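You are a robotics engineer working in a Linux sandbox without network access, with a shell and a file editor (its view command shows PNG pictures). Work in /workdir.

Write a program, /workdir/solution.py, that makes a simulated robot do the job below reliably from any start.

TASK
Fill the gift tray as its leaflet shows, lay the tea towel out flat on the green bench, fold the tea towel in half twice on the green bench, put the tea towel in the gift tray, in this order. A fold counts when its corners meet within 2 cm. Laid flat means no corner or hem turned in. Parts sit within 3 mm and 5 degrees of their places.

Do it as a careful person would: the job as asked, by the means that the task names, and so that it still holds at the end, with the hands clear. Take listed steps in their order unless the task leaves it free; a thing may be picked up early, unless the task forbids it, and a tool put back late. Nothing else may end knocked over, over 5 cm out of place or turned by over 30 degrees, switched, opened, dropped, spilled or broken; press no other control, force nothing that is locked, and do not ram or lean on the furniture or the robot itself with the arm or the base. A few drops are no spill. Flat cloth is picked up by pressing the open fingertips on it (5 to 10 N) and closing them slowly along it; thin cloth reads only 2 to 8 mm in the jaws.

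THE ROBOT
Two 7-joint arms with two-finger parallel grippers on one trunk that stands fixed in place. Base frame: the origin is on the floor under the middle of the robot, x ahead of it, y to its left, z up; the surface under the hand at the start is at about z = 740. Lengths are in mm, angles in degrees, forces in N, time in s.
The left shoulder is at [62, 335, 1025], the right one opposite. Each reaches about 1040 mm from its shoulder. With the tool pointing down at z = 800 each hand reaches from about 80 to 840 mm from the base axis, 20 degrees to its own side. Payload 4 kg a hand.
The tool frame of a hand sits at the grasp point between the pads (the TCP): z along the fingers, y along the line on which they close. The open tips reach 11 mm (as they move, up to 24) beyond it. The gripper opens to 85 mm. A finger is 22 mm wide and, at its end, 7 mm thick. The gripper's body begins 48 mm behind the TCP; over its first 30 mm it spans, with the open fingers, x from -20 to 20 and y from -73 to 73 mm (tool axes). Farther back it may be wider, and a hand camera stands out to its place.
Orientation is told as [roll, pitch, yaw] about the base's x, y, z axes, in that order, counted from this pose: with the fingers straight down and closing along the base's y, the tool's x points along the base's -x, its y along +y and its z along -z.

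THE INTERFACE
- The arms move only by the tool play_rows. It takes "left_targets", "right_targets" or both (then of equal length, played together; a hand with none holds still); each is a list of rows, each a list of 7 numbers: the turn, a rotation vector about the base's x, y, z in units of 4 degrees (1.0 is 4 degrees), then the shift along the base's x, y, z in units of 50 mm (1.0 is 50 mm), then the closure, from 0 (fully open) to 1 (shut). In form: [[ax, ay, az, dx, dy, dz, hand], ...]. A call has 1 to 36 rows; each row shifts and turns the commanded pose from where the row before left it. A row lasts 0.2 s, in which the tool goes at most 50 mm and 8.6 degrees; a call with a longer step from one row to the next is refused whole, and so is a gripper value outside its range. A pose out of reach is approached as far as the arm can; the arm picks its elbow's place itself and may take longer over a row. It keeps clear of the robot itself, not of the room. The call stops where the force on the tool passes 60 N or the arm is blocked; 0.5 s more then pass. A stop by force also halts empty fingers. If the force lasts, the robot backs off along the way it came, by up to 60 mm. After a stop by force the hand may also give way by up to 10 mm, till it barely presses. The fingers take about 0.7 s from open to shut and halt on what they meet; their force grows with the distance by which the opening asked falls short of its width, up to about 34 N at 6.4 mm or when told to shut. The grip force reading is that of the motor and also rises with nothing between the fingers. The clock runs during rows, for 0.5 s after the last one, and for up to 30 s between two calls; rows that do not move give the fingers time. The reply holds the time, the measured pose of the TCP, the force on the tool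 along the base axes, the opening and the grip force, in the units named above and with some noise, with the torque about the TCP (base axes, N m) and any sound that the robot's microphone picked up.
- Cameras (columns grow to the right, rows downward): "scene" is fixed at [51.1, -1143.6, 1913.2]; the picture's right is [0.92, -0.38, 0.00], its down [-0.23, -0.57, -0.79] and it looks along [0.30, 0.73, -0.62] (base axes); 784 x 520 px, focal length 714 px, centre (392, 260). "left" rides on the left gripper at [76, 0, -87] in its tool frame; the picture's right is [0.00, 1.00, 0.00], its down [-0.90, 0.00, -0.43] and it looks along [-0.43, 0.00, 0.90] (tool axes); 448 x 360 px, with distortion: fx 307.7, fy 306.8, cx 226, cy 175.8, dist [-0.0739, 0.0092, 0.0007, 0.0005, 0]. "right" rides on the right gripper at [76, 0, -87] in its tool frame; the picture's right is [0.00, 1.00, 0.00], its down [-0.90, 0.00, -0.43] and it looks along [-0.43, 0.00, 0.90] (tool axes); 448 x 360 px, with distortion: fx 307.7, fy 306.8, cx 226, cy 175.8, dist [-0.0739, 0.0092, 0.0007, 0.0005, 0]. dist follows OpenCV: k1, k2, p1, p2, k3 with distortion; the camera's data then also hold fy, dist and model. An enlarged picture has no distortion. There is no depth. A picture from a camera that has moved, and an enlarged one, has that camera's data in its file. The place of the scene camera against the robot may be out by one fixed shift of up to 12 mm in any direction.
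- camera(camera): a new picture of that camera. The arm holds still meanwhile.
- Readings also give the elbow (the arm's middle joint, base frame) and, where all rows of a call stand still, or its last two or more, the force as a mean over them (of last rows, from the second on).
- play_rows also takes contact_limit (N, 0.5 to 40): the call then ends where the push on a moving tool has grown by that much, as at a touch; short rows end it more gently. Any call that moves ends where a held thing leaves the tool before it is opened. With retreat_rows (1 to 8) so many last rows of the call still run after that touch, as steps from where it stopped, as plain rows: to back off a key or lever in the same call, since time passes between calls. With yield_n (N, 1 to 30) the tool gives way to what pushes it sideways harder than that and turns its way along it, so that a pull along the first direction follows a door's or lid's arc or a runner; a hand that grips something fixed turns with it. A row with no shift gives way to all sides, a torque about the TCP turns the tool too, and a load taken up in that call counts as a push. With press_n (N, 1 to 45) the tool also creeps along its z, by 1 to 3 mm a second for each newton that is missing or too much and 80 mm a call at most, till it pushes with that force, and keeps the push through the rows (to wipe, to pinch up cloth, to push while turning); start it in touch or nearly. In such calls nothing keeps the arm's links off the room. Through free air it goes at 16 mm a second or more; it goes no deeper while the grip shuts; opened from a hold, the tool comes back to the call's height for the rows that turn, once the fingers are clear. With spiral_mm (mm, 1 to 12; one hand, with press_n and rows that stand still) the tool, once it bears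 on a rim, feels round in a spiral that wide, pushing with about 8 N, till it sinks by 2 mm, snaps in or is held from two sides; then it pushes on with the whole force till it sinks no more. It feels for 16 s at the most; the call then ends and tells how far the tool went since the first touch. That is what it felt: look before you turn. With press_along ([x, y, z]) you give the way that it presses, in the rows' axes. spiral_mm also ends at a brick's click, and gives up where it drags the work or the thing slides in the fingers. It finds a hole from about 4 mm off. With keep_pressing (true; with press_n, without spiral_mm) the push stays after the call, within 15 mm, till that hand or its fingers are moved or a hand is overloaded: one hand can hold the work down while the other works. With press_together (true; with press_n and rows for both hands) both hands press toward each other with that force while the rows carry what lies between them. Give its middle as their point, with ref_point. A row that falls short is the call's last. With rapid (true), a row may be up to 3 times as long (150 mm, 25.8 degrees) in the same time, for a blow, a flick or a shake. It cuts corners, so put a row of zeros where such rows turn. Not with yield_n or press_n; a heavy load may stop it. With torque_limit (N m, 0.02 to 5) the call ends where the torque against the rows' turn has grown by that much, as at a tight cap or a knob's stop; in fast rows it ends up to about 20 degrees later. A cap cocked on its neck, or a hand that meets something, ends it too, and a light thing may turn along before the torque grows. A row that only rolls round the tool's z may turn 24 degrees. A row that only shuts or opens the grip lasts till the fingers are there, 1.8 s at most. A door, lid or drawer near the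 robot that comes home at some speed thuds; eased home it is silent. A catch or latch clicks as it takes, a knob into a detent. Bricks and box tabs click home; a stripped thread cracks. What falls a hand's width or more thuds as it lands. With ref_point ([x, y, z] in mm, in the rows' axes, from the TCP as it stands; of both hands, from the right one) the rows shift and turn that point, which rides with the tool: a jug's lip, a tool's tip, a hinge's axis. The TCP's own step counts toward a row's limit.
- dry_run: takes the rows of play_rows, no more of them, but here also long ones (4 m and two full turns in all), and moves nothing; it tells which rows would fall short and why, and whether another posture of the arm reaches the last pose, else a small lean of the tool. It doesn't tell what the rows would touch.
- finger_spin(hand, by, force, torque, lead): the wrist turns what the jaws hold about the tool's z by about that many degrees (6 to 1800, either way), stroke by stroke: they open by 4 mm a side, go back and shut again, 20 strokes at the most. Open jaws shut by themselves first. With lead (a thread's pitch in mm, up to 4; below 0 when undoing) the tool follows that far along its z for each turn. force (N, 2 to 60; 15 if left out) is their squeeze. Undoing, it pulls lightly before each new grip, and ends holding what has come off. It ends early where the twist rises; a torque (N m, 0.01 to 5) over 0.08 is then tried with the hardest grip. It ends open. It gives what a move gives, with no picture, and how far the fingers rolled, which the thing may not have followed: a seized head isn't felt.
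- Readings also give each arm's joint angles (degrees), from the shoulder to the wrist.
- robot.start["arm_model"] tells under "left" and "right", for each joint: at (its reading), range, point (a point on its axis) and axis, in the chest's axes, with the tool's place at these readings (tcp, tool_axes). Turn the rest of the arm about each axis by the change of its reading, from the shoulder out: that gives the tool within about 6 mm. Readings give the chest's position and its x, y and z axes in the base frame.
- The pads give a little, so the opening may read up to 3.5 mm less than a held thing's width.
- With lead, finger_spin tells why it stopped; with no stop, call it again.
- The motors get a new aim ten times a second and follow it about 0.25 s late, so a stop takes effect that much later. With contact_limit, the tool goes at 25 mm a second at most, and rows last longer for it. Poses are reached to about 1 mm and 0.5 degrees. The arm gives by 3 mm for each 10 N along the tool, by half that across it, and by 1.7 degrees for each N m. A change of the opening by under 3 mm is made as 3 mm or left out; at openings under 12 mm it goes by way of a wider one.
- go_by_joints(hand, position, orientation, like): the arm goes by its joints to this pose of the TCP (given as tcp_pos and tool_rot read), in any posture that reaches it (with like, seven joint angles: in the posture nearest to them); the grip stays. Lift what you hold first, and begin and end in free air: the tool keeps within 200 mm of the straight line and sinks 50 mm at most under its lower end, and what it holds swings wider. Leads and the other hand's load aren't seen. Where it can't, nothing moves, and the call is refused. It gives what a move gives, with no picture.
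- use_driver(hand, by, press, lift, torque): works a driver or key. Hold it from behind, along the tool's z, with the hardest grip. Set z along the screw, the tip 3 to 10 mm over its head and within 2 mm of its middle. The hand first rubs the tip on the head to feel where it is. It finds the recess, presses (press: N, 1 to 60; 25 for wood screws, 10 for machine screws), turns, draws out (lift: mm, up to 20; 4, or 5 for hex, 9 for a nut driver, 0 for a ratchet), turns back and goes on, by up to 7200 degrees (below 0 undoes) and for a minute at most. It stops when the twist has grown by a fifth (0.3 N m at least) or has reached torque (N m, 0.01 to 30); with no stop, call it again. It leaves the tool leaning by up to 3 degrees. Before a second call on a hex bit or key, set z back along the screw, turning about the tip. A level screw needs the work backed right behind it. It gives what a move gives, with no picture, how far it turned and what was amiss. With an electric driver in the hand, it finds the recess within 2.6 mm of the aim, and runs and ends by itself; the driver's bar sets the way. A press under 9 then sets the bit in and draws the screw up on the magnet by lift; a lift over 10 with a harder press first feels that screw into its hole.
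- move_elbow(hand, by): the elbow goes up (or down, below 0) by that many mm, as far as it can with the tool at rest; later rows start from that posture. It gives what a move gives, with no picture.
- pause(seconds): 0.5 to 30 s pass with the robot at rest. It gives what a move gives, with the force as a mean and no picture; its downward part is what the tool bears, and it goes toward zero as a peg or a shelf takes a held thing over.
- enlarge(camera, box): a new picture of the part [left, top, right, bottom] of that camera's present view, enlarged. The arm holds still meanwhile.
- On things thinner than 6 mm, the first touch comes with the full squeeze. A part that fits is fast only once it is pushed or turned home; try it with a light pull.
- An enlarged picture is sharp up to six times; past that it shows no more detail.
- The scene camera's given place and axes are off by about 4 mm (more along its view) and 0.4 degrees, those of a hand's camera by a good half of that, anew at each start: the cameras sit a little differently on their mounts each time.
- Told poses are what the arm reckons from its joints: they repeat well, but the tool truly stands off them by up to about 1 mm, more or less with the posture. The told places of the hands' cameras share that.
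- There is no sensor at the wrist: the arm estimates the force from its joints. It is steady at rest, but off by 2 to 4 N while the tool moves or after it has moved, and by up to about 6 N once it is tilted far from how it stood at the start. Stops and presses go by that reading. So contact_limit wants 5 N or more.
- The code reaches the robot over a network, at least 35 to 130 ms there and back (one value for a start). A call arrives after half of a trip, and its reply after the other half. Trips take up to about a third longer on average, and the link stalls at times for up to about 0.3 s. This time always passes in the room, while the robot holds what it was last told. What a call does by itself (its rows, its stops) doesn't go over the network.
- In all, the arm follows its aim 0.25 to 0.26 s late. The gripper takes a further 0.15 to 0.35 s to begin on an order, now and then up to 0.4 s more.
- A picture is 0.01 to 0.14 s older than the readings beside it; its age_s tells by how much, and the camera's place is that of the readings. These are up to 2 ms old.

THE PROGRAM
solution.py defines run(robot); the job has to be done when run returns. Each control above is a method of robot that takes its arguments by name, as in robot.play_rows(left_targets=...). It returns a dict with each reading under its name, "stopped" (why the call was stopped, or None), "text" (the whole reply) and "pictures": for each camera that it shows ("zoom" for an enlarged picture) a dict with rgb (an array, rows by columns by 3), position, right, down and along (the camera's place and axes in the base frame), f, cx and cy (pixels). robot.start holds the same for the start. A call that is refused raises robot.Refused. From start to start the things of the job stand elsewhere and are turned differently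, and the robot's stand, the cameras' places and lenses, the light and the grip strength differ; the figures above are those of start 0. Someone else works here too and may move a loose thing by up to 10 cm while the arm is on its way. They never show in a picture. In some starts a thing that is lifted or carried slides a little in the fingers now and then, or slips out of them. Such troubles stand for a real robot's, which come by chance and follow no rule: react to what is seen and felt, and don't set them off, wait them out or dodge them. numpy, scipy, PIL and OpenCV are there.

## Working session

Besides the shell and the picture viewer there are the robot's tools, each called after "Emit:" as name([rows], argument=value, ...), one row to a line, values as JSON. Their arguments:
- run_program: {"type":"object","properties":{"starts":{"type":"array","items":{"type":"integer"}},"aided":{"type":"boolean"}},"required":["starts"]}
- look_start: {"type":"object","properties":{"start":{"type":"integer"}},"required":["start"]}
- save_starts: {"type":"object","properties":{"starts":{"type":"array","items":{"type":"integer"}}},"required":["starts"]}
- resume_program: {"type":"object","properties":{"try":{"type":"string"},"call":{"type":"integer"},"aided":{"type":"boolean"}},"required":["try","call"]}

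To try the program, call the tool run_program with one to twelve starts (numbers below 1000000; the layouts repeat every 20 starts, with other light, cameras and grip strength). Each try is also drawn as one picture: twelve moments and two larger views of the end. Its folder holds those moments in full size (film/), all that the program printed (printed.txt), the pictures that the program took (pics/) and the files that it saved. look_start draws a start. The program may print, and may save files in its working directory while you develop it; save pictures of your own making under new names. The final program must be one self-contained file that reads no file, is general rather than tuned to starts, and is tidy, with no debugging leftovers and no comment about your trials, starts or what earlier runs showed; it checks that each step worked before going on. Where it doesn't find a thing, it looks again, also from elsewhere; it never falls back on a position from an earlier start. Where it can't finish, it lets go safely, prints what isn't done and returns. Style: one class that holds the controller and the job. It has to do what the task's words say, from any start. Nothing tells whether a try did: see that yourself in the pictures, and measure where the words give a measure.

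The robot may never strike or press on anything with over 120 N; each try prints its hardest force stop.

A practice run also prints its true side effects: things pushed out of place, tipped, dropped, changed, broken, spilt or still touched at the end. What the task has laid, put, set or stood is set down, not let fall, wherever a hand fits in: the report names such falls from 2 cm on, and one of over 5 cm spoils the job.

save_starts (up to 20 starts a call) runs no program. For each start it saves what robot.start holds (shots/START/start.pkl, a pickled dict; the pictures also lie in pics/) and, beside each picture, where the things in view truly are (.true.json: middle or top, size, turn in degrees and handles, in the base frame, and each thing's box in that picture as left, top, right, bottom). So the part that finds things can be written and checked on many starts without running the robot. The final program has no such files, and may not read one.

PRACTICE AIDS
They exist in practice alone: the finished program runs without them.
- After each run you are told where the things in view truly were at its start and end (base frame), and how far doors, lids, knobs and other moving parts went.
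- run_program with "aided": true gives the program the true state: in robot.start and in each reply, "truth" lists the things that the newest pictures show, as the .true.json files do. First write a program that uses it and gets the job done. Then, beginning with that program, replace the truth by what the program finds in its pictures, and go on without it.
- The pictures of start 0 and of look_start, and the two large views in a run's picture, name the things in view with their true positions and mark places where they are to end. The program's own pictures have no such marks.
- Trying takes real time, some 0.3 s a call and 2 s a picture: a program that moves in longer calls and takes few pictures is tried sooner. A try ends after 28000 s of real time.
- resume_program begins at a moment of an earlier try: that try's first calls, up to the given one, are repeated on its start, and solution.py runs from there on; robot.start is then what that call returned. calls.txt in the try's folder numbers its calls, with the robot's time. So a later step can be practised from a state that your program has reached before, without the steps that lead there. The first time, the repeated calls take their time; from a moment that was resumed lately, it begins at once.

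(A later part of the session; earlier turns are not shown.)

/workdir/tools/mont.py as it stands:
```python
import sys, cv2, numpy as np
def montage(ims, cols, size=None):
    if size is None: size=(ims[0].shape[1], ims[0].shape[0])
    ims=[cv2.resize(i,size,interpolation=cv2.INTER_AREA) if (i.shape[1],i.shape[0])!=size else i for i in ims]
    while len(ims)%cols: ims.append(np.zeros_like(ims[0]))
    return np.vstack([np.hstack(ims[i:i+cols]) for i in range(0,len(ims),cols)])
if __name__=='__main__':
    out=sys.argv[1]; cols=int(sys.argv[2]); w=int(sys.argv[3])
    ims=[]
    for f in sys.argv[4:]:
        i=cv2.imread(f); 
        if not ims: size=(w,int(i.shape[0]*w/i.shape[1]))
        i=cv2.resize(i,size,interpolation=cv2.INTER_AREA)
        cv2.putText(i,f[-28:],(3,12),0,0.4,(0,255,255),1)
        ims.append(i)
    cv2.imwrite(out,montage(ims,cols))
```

View /workdir/start0/pics/000_scene.png

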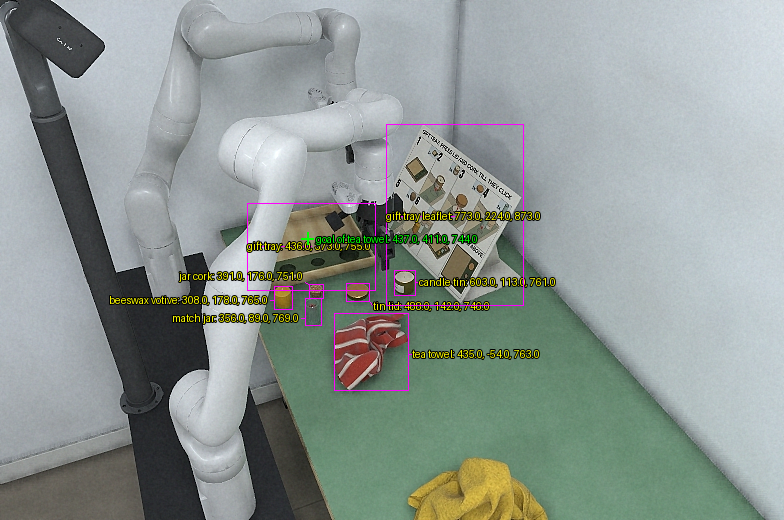

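Emit:
run_program(starts=[0,1,2,3,9,12], aided=true)

```text
start 0: the program ran to its end; ended at 252 s after 204 calls; force stops 0; side effects: none; picture: runs/054_start0/film.png
truly, at the start (base frame, mm): gift tray middle [436.0, 373.0, 755.0], turned -92.0 degrees; candle tin middle [603.0, 113.0, 761.0], turned -79.0 degrees; match jar middle [356.0, 89.0, 769.0], turned 130.0 degrees; beeswax votive middle [308.0, 178.0, 765.0], turned 158.0 degrees; tin lid middle [488.0, 142.0, 746.0], turned 108.0 degrees; jar cork middle [391.0, 176.0, 751.0], turned -174.0 degrees; tea towel middle [435.0, -54.0, 763.0], its own corners [[561.0, 17.0, 753.0], [537.0, -62.0, 741.0], [348.0, -102.0, 741.0], [433.0, 23.0, 751.0]], 20% lying open; green bench top [588.0, -194.0, 740.0], turned -90.0 degrees; gift tray top [437.0, 411.0, 744.0], turned -92.0 degrees; gift tray leaflet middle [773.0, 224.0, 873.0], turned -82.0 degrees
truly, at the end (base frame, mm): gift tray middle [435.0, 374.0, 755.0], turned -92.0 degrees; candle tin middle [515.0, 275.0, 769.0], turned -80.0 degrees; match jar middle [395.0, 104.0, 757.0], turned 108.0 degrees; beeswax votive middle [308.0, 178.0, 765.0], turned 158.0 degrees; tin lid middle [515.0, 275.0, 787.0], turned 108.0 degrees; jar cork middle [391.0, 176.0, 751.0], turned -174.0 degrees; tea towel middle [435.0, -54.0, 763.0], its own corners [[561.0, 17.0, 753.0], [537.0, -62.0, 741.0], [348.0, -102.0, 741.0], [433.0, 23.0, 751.0]], 20% lying open; green bench top [588.0, -194.0, 740.0], turned -90.0 degrees; gift tray top [437.0, 412.0, 744.0], turned -92.0 degrees; yellow t-shirt middle [472.0, -518.0, 775.0], its own corners (two of the hem, then the upper outer ends) [[392.0, -514.0, 743.0], [468.0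, -496.0, 742.0], [490.0, -617.0, 741.0], [412.0, -446.0, 743.0]], the middle of its top edge [565.0, -571.0, 742.0], 17% lying open
stopped: the jar is not in its place
not done: fill the gift tray; lay the tea towel out flat; fold the tea towel twice; put the tea towel in the tray

start 1: the program ran to its end; ended at 811 s after 491 calls; force stops 0; side effects: none; picture: runs/054_start1/film.png
truly, at the start (base frame, mm): gift tray middle [509.0, 356.0, 755.0], turned 93.0 degrees; candle tin middle [545.0, 151.0, 761.0], turned -72.0 degrees; match jar middle [358.0, 141.0, 769.0], turned 81.0 degrees; beeswax votive middle [314.0, 205.0, 765.0], turned 47.0 degrees; tin lid middle [436.0, 141.0, 746.0], turned 93.0 degrees; jar cork middle [321.0, 311.0, 751.0], turned -13.0 degrees; tea towel middle [457.0, -82.0, 760.0], its own corners [[534.0, 54.0, 754.0], [547.0, -41.0, 741.0], [427.0, -246.0, 743.0], [496.0, -16.0, 783.0]], 25% lying open; green bench top [638.0, -194.0, 740.0], turned -90.0 degrees; gift tray top [512.0, 318.0, 744.0], turned 93.0 degrees; gift tray leaflet middle [785.0, 253.0, 873.0], turned -91.0 degrees; yellow t-shirt middle [522.0, -519.0, 775.0], its own corners (two of the hem, then the upper outer ends) [[442.0, -514.0, 743.0], [518.0, -496.0, 742.0], [540.0, -617.0, 741.0], [462.0, -446.0, 743.0]], the middle of its top edge [615.0, -571.0, 742.0], 17% lying open
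truly, at the end (base frame, mm): gift tray middle [512.0, 358.0, 755.0], turned 93.0 degrees; beeswax votive middle [591.0, 459.0, 773.0], turned 47.0 degrees; tea towel middle [534.0, -97.0, 747.0], its own corners [[358.0, 15.0, 741.0], [602.0, 145.0, 772.0], [423.0, -206.0, 741.0], [567.0, -307.0, 750.0]], 57% lying open; green bench top [638.0, -194.0, 740.0], turned -90.0 degrees; gift tray top [514.0, 320.0, 744.0], turned 93.0 degrees; gift tray leaflet middle [785.0, 253.0, 873.0], turned -91.0 degrees; yellow t-shirt middle [522.0, -519.0, 775.0], its own corners (two of the hem, then the upper outer ends) [[442.0, -514.0, 743.0], [518.0, -496.0, 742.0], [540.0, -617.0, 741.0], [462.0, -446.0, 743.0]], the middle of its top edge [615.0, -571.0, 742.0], 17% lying open
trying again: the towel is not in the fingers
trying again: the towel is not in the fingers
trying again: no two opposite corners were found
CRASH ~~~^^
  File "solution.py", line 1267, in run
    self.pack_towel()
    ~~~~~~~~~~~~~~~^^
  File "solution.py", line 1078, in pack_towel
    shape = self.view_towel()
  File "solution.py", line 1390, in view
    if n[0]>7: raise Stop()
               ^^^^^^^^^^^^
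<run_path>.experiment.<locals>.Stop

start 2: the program ran to its end; ended at 295 s after 212 calls; force stops 0; side effects: none; picture: runs/054_start2/film.png
truly, at the start (base frame, mm): gift tray middle [418.0, 330.0, 755.0], turned -91.0 degrees; candle tin middle [558.0, -13.0, 761.0], turned -100.0 degrees; match jar middle [445.0, 133.0, 769.0], turned -34.0 degrees; beeswax votive middle [265.0, 122.0, 765.0], turned 132.0 degrees; tin lid middle [430.0, 39.0, 746.0], turned -7.0 degrees; jar cork middle [348.0, 101.0, 751.0], turned -144.0 degrees; tea towel middle [378.0, -157.0, 763.0], its own corners [[499.0, -80.0, 760.0], [477.0, -181.0, 741.0], [275.0, -191.0, 741.0], [400.0, -77.0, 741.0]], 22% lying open; green bench top [538.0, -244.0, 740.0], turned -90.0 degrees; gift tray top [419.0, 368.0, 744.0], turned -91.0 degrees; gift tray leaflet middle [732.0, 211.0, 873.0], turned -90.0 degrees
truly, at the end (base frame, mm): gift tray middle [416.0, 333.0, 755.0], turned -91.0 degrees; candle tin middle [495.0, 235.0, 769.0], turned -100.0 degrees; match jar middle [410.0, 237.0, 777.0], turned -35.0 degrees; beeswax votive middle [329.0, 239.0, 773.0], turned 133.0 degrees; tin lid middle [495.0, 235.0, 787.0], turned -2.0 degrees; jar cork middle [410.0, 237.0, 808.0], turned -145.0 degrees; tea towel middle [378.0, -157.0, 763.0], its own corners [[499.0, -80.0, 760.0], [477.0, -181.0, 741.0], [275.0, -191.0, 741.0], [400.0, -77.0, 741.0]], 22% lying open; green bench top [538.0, -244.0, 740.0], turned -90.0 degrees
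trying again: it found no way there; nothing moved
trying again: it found no way there; nothing moved
trying again: it found no way there; nothing moved
trying again: it found no way there; nothing moved
trying again: it found no way there; nothing moved
trying again: it found no way there; nothing moved
trying again: it found no way there; nothing moved
CRASH ~~~^^
  File "solution.py", line 1267, in run
    self.pack_towel()
    ~~~~~~~~~~~~~~~^^
  File "solution.py", line 1078, in pack_towel
    shape = self.view_towel()
  File "solution.py", line 1390, in view
    if n[0]>7: raise Stop()
               ^^^^^^^^^^^^
<run_path>.experiment.<locals>.Stop

start 3: the program ran to its end; ended at 795 s after 497 calls; force stops 0; side effects: none; picture: runs/054_start3/film.png
truly, at the start (base frame, mm): gift tray middle [486.0, 416.0, 755.0], turned -84.0 degrees; candle tin middle [650.0, 171.0, 761.0], turned -101.0 degrees; match jar middle [466.0, 186.0, 769.0], turned 72.0 degrees; beeswax votive middle [402.0, 202.0, 765.0], turned -80.0 degrees; tin lid middle [570.0, 169.0, 746.0], turned -107.0 degrees; jar cork middle [333.0, 101.0, 751.0], turned -178.0 degrees; tea towel middle [436.0, -28.0, 757.0], its own corners [[546.0, 92.0, 755.0], [538.0, 6.0, 751.0], [345.0, -95.0, 741.0], [296.0, 12.0, 741.0]], 29% lying open; green bench top [638.0, -144.0, 740.0], turned -90.0 degrees; gift tray top [483.0, 454.0, 744.0], turned -84.0 degrees; gift tray leaflet middle [804.0, 318.0, 873.0], turned -93.0 degrees
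truly, at the end (base frame, mm): gift tray middle [486.0, 417.0, 755.0], turned -84.0 degrees; candle tin middle [578.0, 330.0, 769.0], turned -162.0 degrees; match jar middle [492.0, 322.0, 777.0], turned 42.0 degrees; beeswax votive middle [411.0, 314.0, 773.0], turned -81.0 degrees; tin lid middle [578.0, 330.0, 787.0], turned -97.0 degrees; jar cork middle [492.0, 322.0, 808.0], turned -178.0 degrees; tea towel middle [465.0, -51.0, 756.0], its own corners [[518.0, 40.0, 749.0], [447.0, 62.0, 741.0], [414.0, -30.0, 742.0], [453.0, -225.0, 747.0]], 25% lying open; green bench top [638.0, -144.0, 740.0], turned -90.0 degrees; gift tray top [482.0, 455.0, 744.0], turned -84.0 degrees; folded yellow t-shirt middle [510.0, -735.0, 771.0], turned -89.0 degrees; yellow t-shirt middle [522.0, -469.0, 775.0], its own corners (two of the hem, then the upper outer ends) [[442.0, -464.0, 743.0], [518.0, -446.0, 742.0], [540.0, -567.0, 741.0], [462.0, -396.0, 743.0]], the middle of its top edge [615.0, -521.0, 742.0], 17% lying open; folded yellow t-shirt middle [507.0, -732.0, 750.0], turned -91.0 degrees
trying again: no two opposite corners were found
trying again: the towel lies out of reach
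trying again: no two opposite corners were found
CRASH ~~~^^
  File "solution.py", line 1267, in run
    self.pack_towel()
    ~~~~~~~~~~~~~~~^^
  File "solution.py", line 1078, in pack_towel
    shape = self.view_towel()
  File "solution.py", line 1390, in view
    if n[0]>7: raise Stop()
               ^^^^^^^^^^^^
<run_path>.experiment.<locals>.Stop

start 9: the program ran to its end; ended at 662 s after 443 calls; force stops 0; side effects: none; picture: runs/054_start9/film.png
truly, at the start (base frame, mm): gift tray middle [412.0, 346.0, 755.0], turned -94.0 degrees; candle tin middle [548.0, 129.0, 761.0], turned -102.0 degrees; match jar middle [315.0, 144.0, 769.0], turned 77.0 degrees; beeswax votive middle [243.0, 84.0, 765.0], turned 124.0 degrees; tin lid middle [444.0, 99.0, 746.0], turned -137.0 degrees; jar cork middle [224.0, 189.0, 751.0], turned -23.0 degrees; tea towel middle [335.0, -98.0, 759.0], its own corners [[468.0, -8.0, 750.0], [442.0, -95.0, 741.0], [256.0, -148.0, 741.0], [293.0, -19.0, 762.0]], 25% lying open; green bench top [538.0, -194.0, 740.0], turned -90.0 degrees; gift tray top [414.0, 384.0, 744.0], turned -94.0 degrees; gift tray leaflet middle [701.0, 295.0, 873.0], turned -91.0 degrees
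truly, at the end (base frame, mm): gift tray middle [412.0, 346.0, 755.0], turned -93.0 degrees; candle tin middle [488.0, 246.0, 769.0], turned -100.0 degrees; match jar middle [403.0, 251.0, 777.0], turned 78.0 degrees; beeswax votive middle [324.0, 255.0, 773.0], turned 124.0 degrees; tin lid middle [488.0, 246.0, 787.0], turned -138.0 degrees; jar cork middle [403.0, 251.0, 809.0], turned -101.0 degrees; tea towel middle [470.0, -112.0, 743.0], its own corners [[329.0, -322.0, 741.0], [607.0, -314.0, 758.0], [563.0, 15.0, 762.0], [345.0, 78.0, 741.0]], 92% lying open; green bench top [538.0, -194.0, 740.0], turned -90.0 degrees; gift tray top [415.0, 384.0, 744.0], turned -93.0 degrees; yellow t-shirt middle [422.0, -518.0, 775.0], its own corners (two of the hem, then the upper outer ends) [[342.0, -514.0, 743.0], [418.0, -496.0, 742.0], [440.0, -617.0, 741.0], [362.0, -446.0, 743.0]], the middle of its top edge [515.0, -571.0, 742.0], 17% lying open; gift tray leaflet middle [701.0, 295.0, 873.0], turned -91.0 degrees
trying again: the towel is not in the fingers
trying again: the towel is not in the fingers
CRASH ~~~^^
  File "solution.py", line 1267, in run
    self.pack_towel()
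    ~~~~~~~~~~~~~~~^^
  File "solution.py", line 1078, in pack_towel
    shape = self.view_towel()
  File "solution.py", line 1390, in view
    if n[0]>7: raise Stop()
               ^^^^^^^^^^^^
<run_path>.experiment.<locals>.Stop

start 12: the program ran to its end; ended at 572 s after 403 calls; force stops 0; side effects: none; picture: runs/054_start12/film.png
truly, at the start (base frame, mm): gift tray middle [364.0, 383.0, 755.0], turned -92.0 degrees; candle tin middle [512.0, 107.0, 761.0], turned -126.0 degrees; match jar middle [602.0, 252.0, 769.0], turned 137.0 degrees; beeswax votive middle [301.0, 95.0, 765.0], turned -114.0 degrees; tin lid middle [422.0, 170.0, 746.0], turned -173.0 degrees; jar cork middle [346.0, 194.0, 751.0], turned -130.0 degrees; tea towel middle [342.0, -106.0, 762.0], its own corners [[491.0, -60.0, 756.0], [449.0, -136.0, 743.0], [226.0, -151.0, 741.0], [354.0, -105.0, 822.0]], 23% lying open; green bench top [538.0, -194.0, 740.0], turned -90.0 degrees; gift tray top [366.0, 421.0, 744.0], turned -92.0 degrees; gift tray leaflet middle [759.0, 214.0, 873.0], turned -85.0 degrees
truly, at the end (base frame, mm): gift tray middle [365.0, 384.0, 755.0], turned -92.0 degrees; candle tin middle [445.0, 286.0, 769.0], turned -126.0 degrees; match jar middle [359.0, 288.0, 777.0], turned 137.0 degrees; beeswax votive middle [278.0, 291.0, 773.0], turned -114.0 degrees; tin lid middle [445.0, 286.0, 787.0], turned 176.0 degrees; jar cork middle [359.0, 288.0, 808.0], turned -130.0 degrees; tea towel middle [451.0, -108.0, 742.0], its own corners [[591.0, 106.0, 754.0], [349.0, 101.0, 754.0], [295.0, -320.0, 741.0], [579.0, -306.0, 751.0]], 91% lying open; green bench top [538.0, -194.0, 740.0], turned -90.0 degrees; gift tray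 top [367.0, 422.0, 744.0], turned -92.0 degrees; gift tray leaflet middle [759.0, 214.0, 873.0], turned -85.0 degrees; yellow t-shirt middle [422.0, -518.0, 775.0], its own corners (two of the hem, then the upper outer ends) [[342.0, -514.0, 743.0], [418.0, -496.0, 742.0], [440.0, -617.0, 741.0], [362.0, -446.0, 743.0]], the middle of its top edge [515.0, -571.0, 742.0], 17% lying open
CRASH ~~~^^
  File "solution.py", line 1267, in run
    self.pack_towel()
    ~~~~~~~~~~~~~~~^^
  File "solution.py", line 1078, in pack_towel
    shape = self.view_towel()
  File "solution.py", line 1390, in view
    if n[0]>7: raise Stop()
               ^^^^^^^^^^^^
<run_path>.experiment.<locals>.Stop
```

```bash
cd /workdir; cat > tools/r.sh <<'EOF'
#!/bin/bash
# r.sh RUN START [pattern] [cols] [width] : result lines and a montage of one try
cd /workdir; d=runs/$1_start$2; echo "== $d"
grep -e '^# R ' -e 'left the' -e REFUSED -e 'real time' $d/log.txt | sed -e 's/np.float64//g' -e 's/^\(\[[0-9]* t[0-9]*\]\).*stopped in/\1 STOP/' -e 's/; the commanded.*//' -e 's/^# R //' | cut -c1-190 | uniq
[ -n "$3" ] && python3 tools/mont.py view/$2.png ${4:-5} ${5:-320} $(ls $d/*.jpg | grep -E "$3")
EOF
chmod +x tools/r.sh; tools/r.sh 054 12 'shape|stretched' 5 320;  tools/r.sh 054 9 'shape|stretched' 5 320
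```

```text
== runs/054_start12
press home lid True -0.7194847504687232
press home cork True 0.38051524953129956
zone ((-424.0), (230.0)) [ 450. -102.] ((29.2), (-102.0))
view TRUE [[491,-60,756],[449,-136,743],[226,-151,741],[354,-105,822]] open 0.23 top 823 d [88,158,159,224,281,127]
STATE 177 209 folds -1 []
pinched 186 [2.0] [[464, -63, 740]] TRUE [[489,-59,758],[449,-139,744],[226,-151,741],[354,-105,823]] open 0.23 top 823 d [91,159,157,223,279,128]
hanging 190 [2.0] [[430, 144, 1254]] TRUE [[427,116,1264],[375,139,1066],[406,209,825],[424,109,937]] open 0.09 top 1294 d [206,151,327,253,449,141]
view TRUE [[440,-433,1020],[413,-426,794],[421,-81,749],[393,-297,742]] open 0.28 top 1036 d [228,218,313,348,445,141]
pinched 201 [2.9] [[429, -108, 742]] TRUE [[440,-433,1020],[419,-422,791],[432,-124,756],[396,-302,742]] open 0.24 top 1036 d [230,182,310,300,406,132]
tail at 327
stretched 458 206 [2.9, 2.0] [[450, 127, 1060], [451, -331, 1060]] TRUE [[451,-356,1078],[446,-208,853],[449,110,1074],[457,-20,849]] open 0.2 top 1094 d [269,260,407,387,466,188]
view TRUE [[604,-357,741],[359,-207,748],[588,125,753],[356,-23,746]] open 0.6 top 763 d [287,275,416,403,482,184]
STATE 217 290 folds -1 ['diagonal']
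pinched 227 [3.2, 2.3] [[578, 106, 742], [391, -197, 741]] TRUE [[591,-361,741],[382,-208,757],[595,128,759],[365,-12,746]] open 0.57 top 771 d [260,270,416,398,489,197]
stretched 371 232 [3.2, 2.3] [[450, 84, 1099], [449, -287, 1100]] TRUE [[441,-295,839],[449,-300,1115],[450,109,1113],[464,77,903]] open 0.12 top 1123 d [276,213,378,409,488,433]
view TRUE [[309,-292,741],[544,-301,759],[583,118,755],[409,126,747]] open 0.79 top 772 d [236,174,430,421,493,448]
STATE 247 331 folds -1 ['diagonal', 'hem']
pinched 257 [2.3, 2.3] [[424, 96, 741], [335, -272, 741]] TRUE [[332,-284,755],[530,-306,759],[582,112,765],[428,120,743]] open 0.72 top 770 d [199,156,415,421,468,438]
stretched 387 262 [2.3, 2.3] [[451, 91, 1100], [450, -296, 1100]] TRUE [[450,-307,1114],[457,-305,841],[455,121,842],[450,116,1103]] open 0.12 top 1118 d [273,261,423,426,507,496]
view TRUE [[594,-314,741],[342,-314,741],[341,122,741],[598,114,751]] open 0.93 top 751 d [252,257,428,436,504,499]
folded? 0 [ -0.5 -17.6  -8.9 -26.7] 1.016 [102. 109.  93. 104.] [1.0, 1.0, 0.99, 1.0]
STATE 277 372 folds -1 ['diagonal', 'hem', 'hem']
pinched 287 [2.3, 12.1] [[345, 96, 742], [346, -290, 742]] TRUE [[588,-316,741],[351,-311,741],[344,105,740],[584,118,750]] open 0.86 top 758 d [237,241,434,416,487,488]
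stretched 386 292 [2.3, 2.3] [[450, 91, 1100], [451, -295, 1100]] TRUE [[472,-316,858],[450,-303,1098],[450,101,1099],[471,109,861]] open 0.11 top 1115 d [241,239,425,404,482,476]
view TRUE [[393,-316,741],[558,-303,743],[551,113,751],[364,113,741]] open 0.79 top 759 d [166,187,430,416,457,459]
STATE 307 411 folds -1 ['hem', 'hem', 'hem']
pinched 317 [12.1, 2.3] [[368, 88, 742], [379, -292, 742]] TRUE [[393,-317,741],[551,-305,743],[547,114,749],[372,113,741]] open 0.75 top 759 d [158,175,431,419,458,455]
stretched 387 322 [2.3, 2.3] [[449, 91, 1100], [450, -296, 1100]] TRUE [[451,-320,1080],[469,-305,873],[447,113,860],[449,115,1079]] open 0.09 top 1116 d [208,219,435,419,486,468]
view TRUE [[550,-319,752],[363,-318,747],[361,113,741],[549,116,742]] open 0.81 top 752 d [187,188,435,431,472,472]
STATE 337 451 folds -1 ['hem', 'hem', 'hem']
pinched 346 [2.3] [[363, 99, 742]] TRUE [[535,-310,753],[356,-294,750],[351,110,742],[526,117,742]] open 0.74 top 768 d [180,175,427,404,459,445]
hanging 350 [2.3] [[429, 144, 1254]] TRUE [[352,244,851],[469,159,898],[429,114,1249],[345,162,1069]] open 0.11 top 1276 d [152,204,233,356,426,211]
view TRUE [[377,-83,741],[413,-263,754],[441,-440,1006],[383,-410,803]] open 0.33 top 1024 d [184,213,333,309,449,158]
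pinched 361 [2.3] [[392, -110, 742]] TRUE [[377,-82,750],[411,-271,754],[441,-439,1006],[385,-421,804]] open 0.28 top 1024 d [192,210,343,304,444,160]
tail at 330
stretched 453 366 [2.3, 2.3] [[450, 125, 1061], [450, -328, 1059]] TRUE [[449,93,1071],[432,2,874],[450,-359,1063],[416,-173,885]] open 0.17 top 1082 d [218,260,326,408,452,176]
view TRUE [[595,201,748],[377,24,754],[621,-311,741],[388,-154,744]] open 0.58 top 763 d [281,281,411,415,513,179]
STATE 377 534 folds -1 ['hem', 'hem', 'diagonal']
pinched 387 [2.9, 1.6] [[600, 169, 742], [421, -142, 741]] TRUE [[612,190,743],[384,36,754],[615,-315,741],[411,-157,741]] open 0.54 top 763 d [275,258,401,420,505,195]
stretched 371 392 [2.9, 1.6] [[450, 83, 1099], [450, -288, 1100]] TRUE [[448,109,1101],[427,92,893],[430,-319,828],[449,-306,1099]] open 0.15 top 1117 d [210,272,415,416,508,449]
# real time 1818
== runs/054_start9
press home lid True -0.919484750468655
press home cork False 1.515244417111603
zone ((-424.0), (192.0)) [ 450. -142.] ((21.8), (-142.0))
view TRUE [[468,-8,750],[442,-95,741],[256,-148,741],[293,-19,762]] open 0.25 top 799 d [91,136,176,193,254,169]
STATE 182 225 folds -1 []
[190 t244] STOP row 3 (right hand): the held thing left the tool
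pinched 193 [2.4] [[448, -20, 740]] TRUE [[466,-9,753],[443,-95,741],[256,-148,741],[294,-18,762]] open 0.24 top 799 d [90,137,172,194,252,169]
hanging 197 [2.4] [[430, 98, 1252]] TRUE [[428,75,1262],[386,99,1057],[387,177,810],[436,55,916]] open 0.11 top 1282 d [211,169,347,259,465,156]
view TRUE [[439,-429,1015],[411,-421,797],[411,-83,741],[422,-265,741]] open 0.3 top 1031 d [220,182,320,343,442,166]
pinched 208 [3.2] [[419, -109, 741]] TRUE [[439,-429,1015],[419,-428,797],[414,-88,741],[421,-267,741]] open 0.27 top 1031 d [219,179,319,345,438,170]
tail at 325
stretched 460 213 [2.8, 2.4] [[450, 87, 1061], [450, -373, 1059]] TRUE [[450,-394,1073],[462,-247,865],[451,108,1060],[455,-61,848]] open 0.2 top 1089 d [255,271,402,405,502,187]
view TRUE [[594,-400,746],[368,-246,741],[572,115,756],[361,-63,746]] open 0.59 top 764 d [274,276,410,415,516,183]
STATE 224 301 folds -1 ['diagonal']
pinched 234 [3.2, 7.2] [[579, 77, 741], [398, -234, 742]] TRUE [[597,-399,747],[379,-248,741],[590,105,765],[367,-55,746]] open 0.56 top 767 d [265,275,414,412,504,193]
stretched 369 239 [3.2, 2.4] [[450, 43, 1100], [451, -326, 1100]] TRUE [[437,-359,834],[445,-345,1091],[447,73,1124],[414,44,893]] open 0.15 top 1124 d [258,235,408,419,520,438]
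view TRUE [[305,-360,742],[581,-344,754],[592,67,745],[359,66,746]] open 0.91 top 767 d [277,233,429,411,514,466]
STATE 254 343 folds -1 ['diagonal', 'hem']
pinched 264 [7.6, 2.0] [[376, 37, 742], [329, -338, 744]] TRUE [[312,-347,741],[570,-346,754],[597,68,746],[374,50,755]] open 0.84 top 766 d [258,224,402,415,503,442]
[265 t356] STOP row 3 (left hand): the held thing left the tool
TROUBLE 265 the towel is not in the fingers
view TRUE [[423,-188,775],[544,-354,755],[594,55,747],[344,50,751]] open 0.73 top 780 d [206,250,252,412,298,451]
STATE 272 364 folds -1 ['hem', 'hem', 'trouble']
pinched 282 [2.4, 1.6] [[575, 31, 742], [527, -339, 742]] TRUE [[422,-192,771],[525,-346,742],[576,39,765],[344,50,750]] open 0.7 top 782 d [188,233,255,389,278,435]
stretched 384 287 [2.4, 1.6] [[450, 50, 1099], [451, -334, 1099]] TRUE [[459,-370,842],[455,-330,1096],[451,59,1122],[441,50,839]] open 0.06 top 1125 d [257,283,420,390,512,459]
view TRUE [[308,-376,741],[547,-315,741],[596,64,746],[307,52,751]] open 0.97 top 755 d [247,289,428,382,526,439]
STATE 302 408 folds -1 ['hem', 'trouble', 'hem']
pinched 312 [8.0, 2.4] [[328, 25, 742], [328, -350, 742]] TRUE [[328,-372,741],[531,-318,741],[594,64,746],[325,36,762]] open 0.88 top 762 d [210,271,409,387,511,410]
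[313 t422] STOP row 3 (left hand): the held thing left the tool
TROUBLE 313 the towel is not in the fingers
view TRUE [[386,-214,760],[510,-320,741],[589,50,746],[297,38,752]] open 0.76 top 784 d [164,292,267,378,333,417]
STATE 320 430 folds -1 ['hem', 'hem', 'trouble']
pinched 329 [2.4] [[316, 24, 741]] TRUE [[378,-201,757],[500,-314,741],[584,58,742],[302,35,744]] open 0.73 top 785 d [167,283,248,381,331,401]
hanging 333 [2.4] [[429, -339, 1255]] TRUE [[500,-377,870],[462,-294,780],[407,-340,997],[426,-353,1268]] open 0.15 top 1271 d [128,272,406,229,162,493]
view TRUE [[473,-71,754],[478,-90,741],[349,194,769],[440,147,1002]] open 0.28 top 1014 d [24,255,332,313,293,355]
pinched 344 [4.0] [[496, -95, 740]] TRUE [[471,-81,762],[486,-72,741],[353,203,768],[440,146,1002]] open 0.24 top 1014 d [27,256,332,307,308,343]
tail at 290
hanging 352 [4.0] [[431, 98, 1253]] TRUE [[457,113,1085],[431,121,1261],[398,128,899],[460,209,848]] open 0.14 top 1273 d [178,114,256,364,196,423]
view TRUE [[472,-388,830],[442,-385,1005],[409,-220,741],[441,-122,741]] open 0.25 top 1021 d [178,103,282,313,200,373]
pinched 363 [2.4] [[455, -147, 741]] TRUE [[478,-393,831],[442,-385,1005],[401,-229,741],[450,-138,758]] open 0.25 top 1021 d [178,105,267,309,202,349]
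tail at 286
hanging 371 [2.4] [[430, -339, 1255]] TRUE [[436,-340,870],[405,-246,784],[481,-295,1021],[424,-340,1273]] open 0.15 top 1273 d [131,262,403,254,164,498]
view TRUE [[445,-35,742],[382,-72,741],[461,103,757],[440,155,1014]] open 0.4 top 1016 d [73,263,332,193,140,360]
pinched 382 [12.8] [[394, -65, 742]] TRUE [[428,-40,746],[398,-72,758],[453,95,758],[440,155,1014]] open 0.36 top 1016 d [45,263,332,176,138,345]
tail at 260
hanging 390 [12.4] [[430, 98, 1252]] TRUE [[414,118,1020],[433,89,1268],[401,67,866],[475,90,778]] open 0.13 top 1278 d [250,117,251,404,163,492]
view TRUE [[370,-442,773],[447,-414,1017],[418,-236,744],[476,-104,741]] open 0.33 top 1027 d [257,144,356,327,213,416]
pinched 401 [8.0] [[504, -113, 742]] TRUE [[374,-446,773],[447,-414,1017],[417,-238,744],[502,-117,740]] open 0.29 top 1027 d [257,148,355,326,214,410]
tail at 326
stretched 458 406 [3.6, 2.8] [[451, 86, 1060], [450, -371, 1060]] TRUE [[449,-248,854],[450,-381,1088],[439,1,924],[456,84,1044]] open 0.18 top 1089 d [269,147,383,416,259,467]
view TRUE [[363,-248,741],[587,-367,742],[428,-25,741],[579,80,741]] open 0.53 top 773 d [254,184,393,377,232,447]
STATE 417 617 folds -1 ['hem', 'trouble', 'diagonal']
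pinched 427 [2.4, 11.6] [[452, -24, 742], [590, -336, 742]] TRUE [[373,-258,741],[602,-362,746],[441,-17,741],[570,82,741]] open 0.51 top 771 d [252,163,393,381,250,445]
stretched 319 432 [2.4, 2.4] [[449, 17, 1100], [451, -302, 1100]] TRUE [[446,-320,857],[451,-325,1114],[464,-14,1093],[471,69,849]] open 0.1 top 1131 d [257,258,390,312,387,475]
# real time 2073
```

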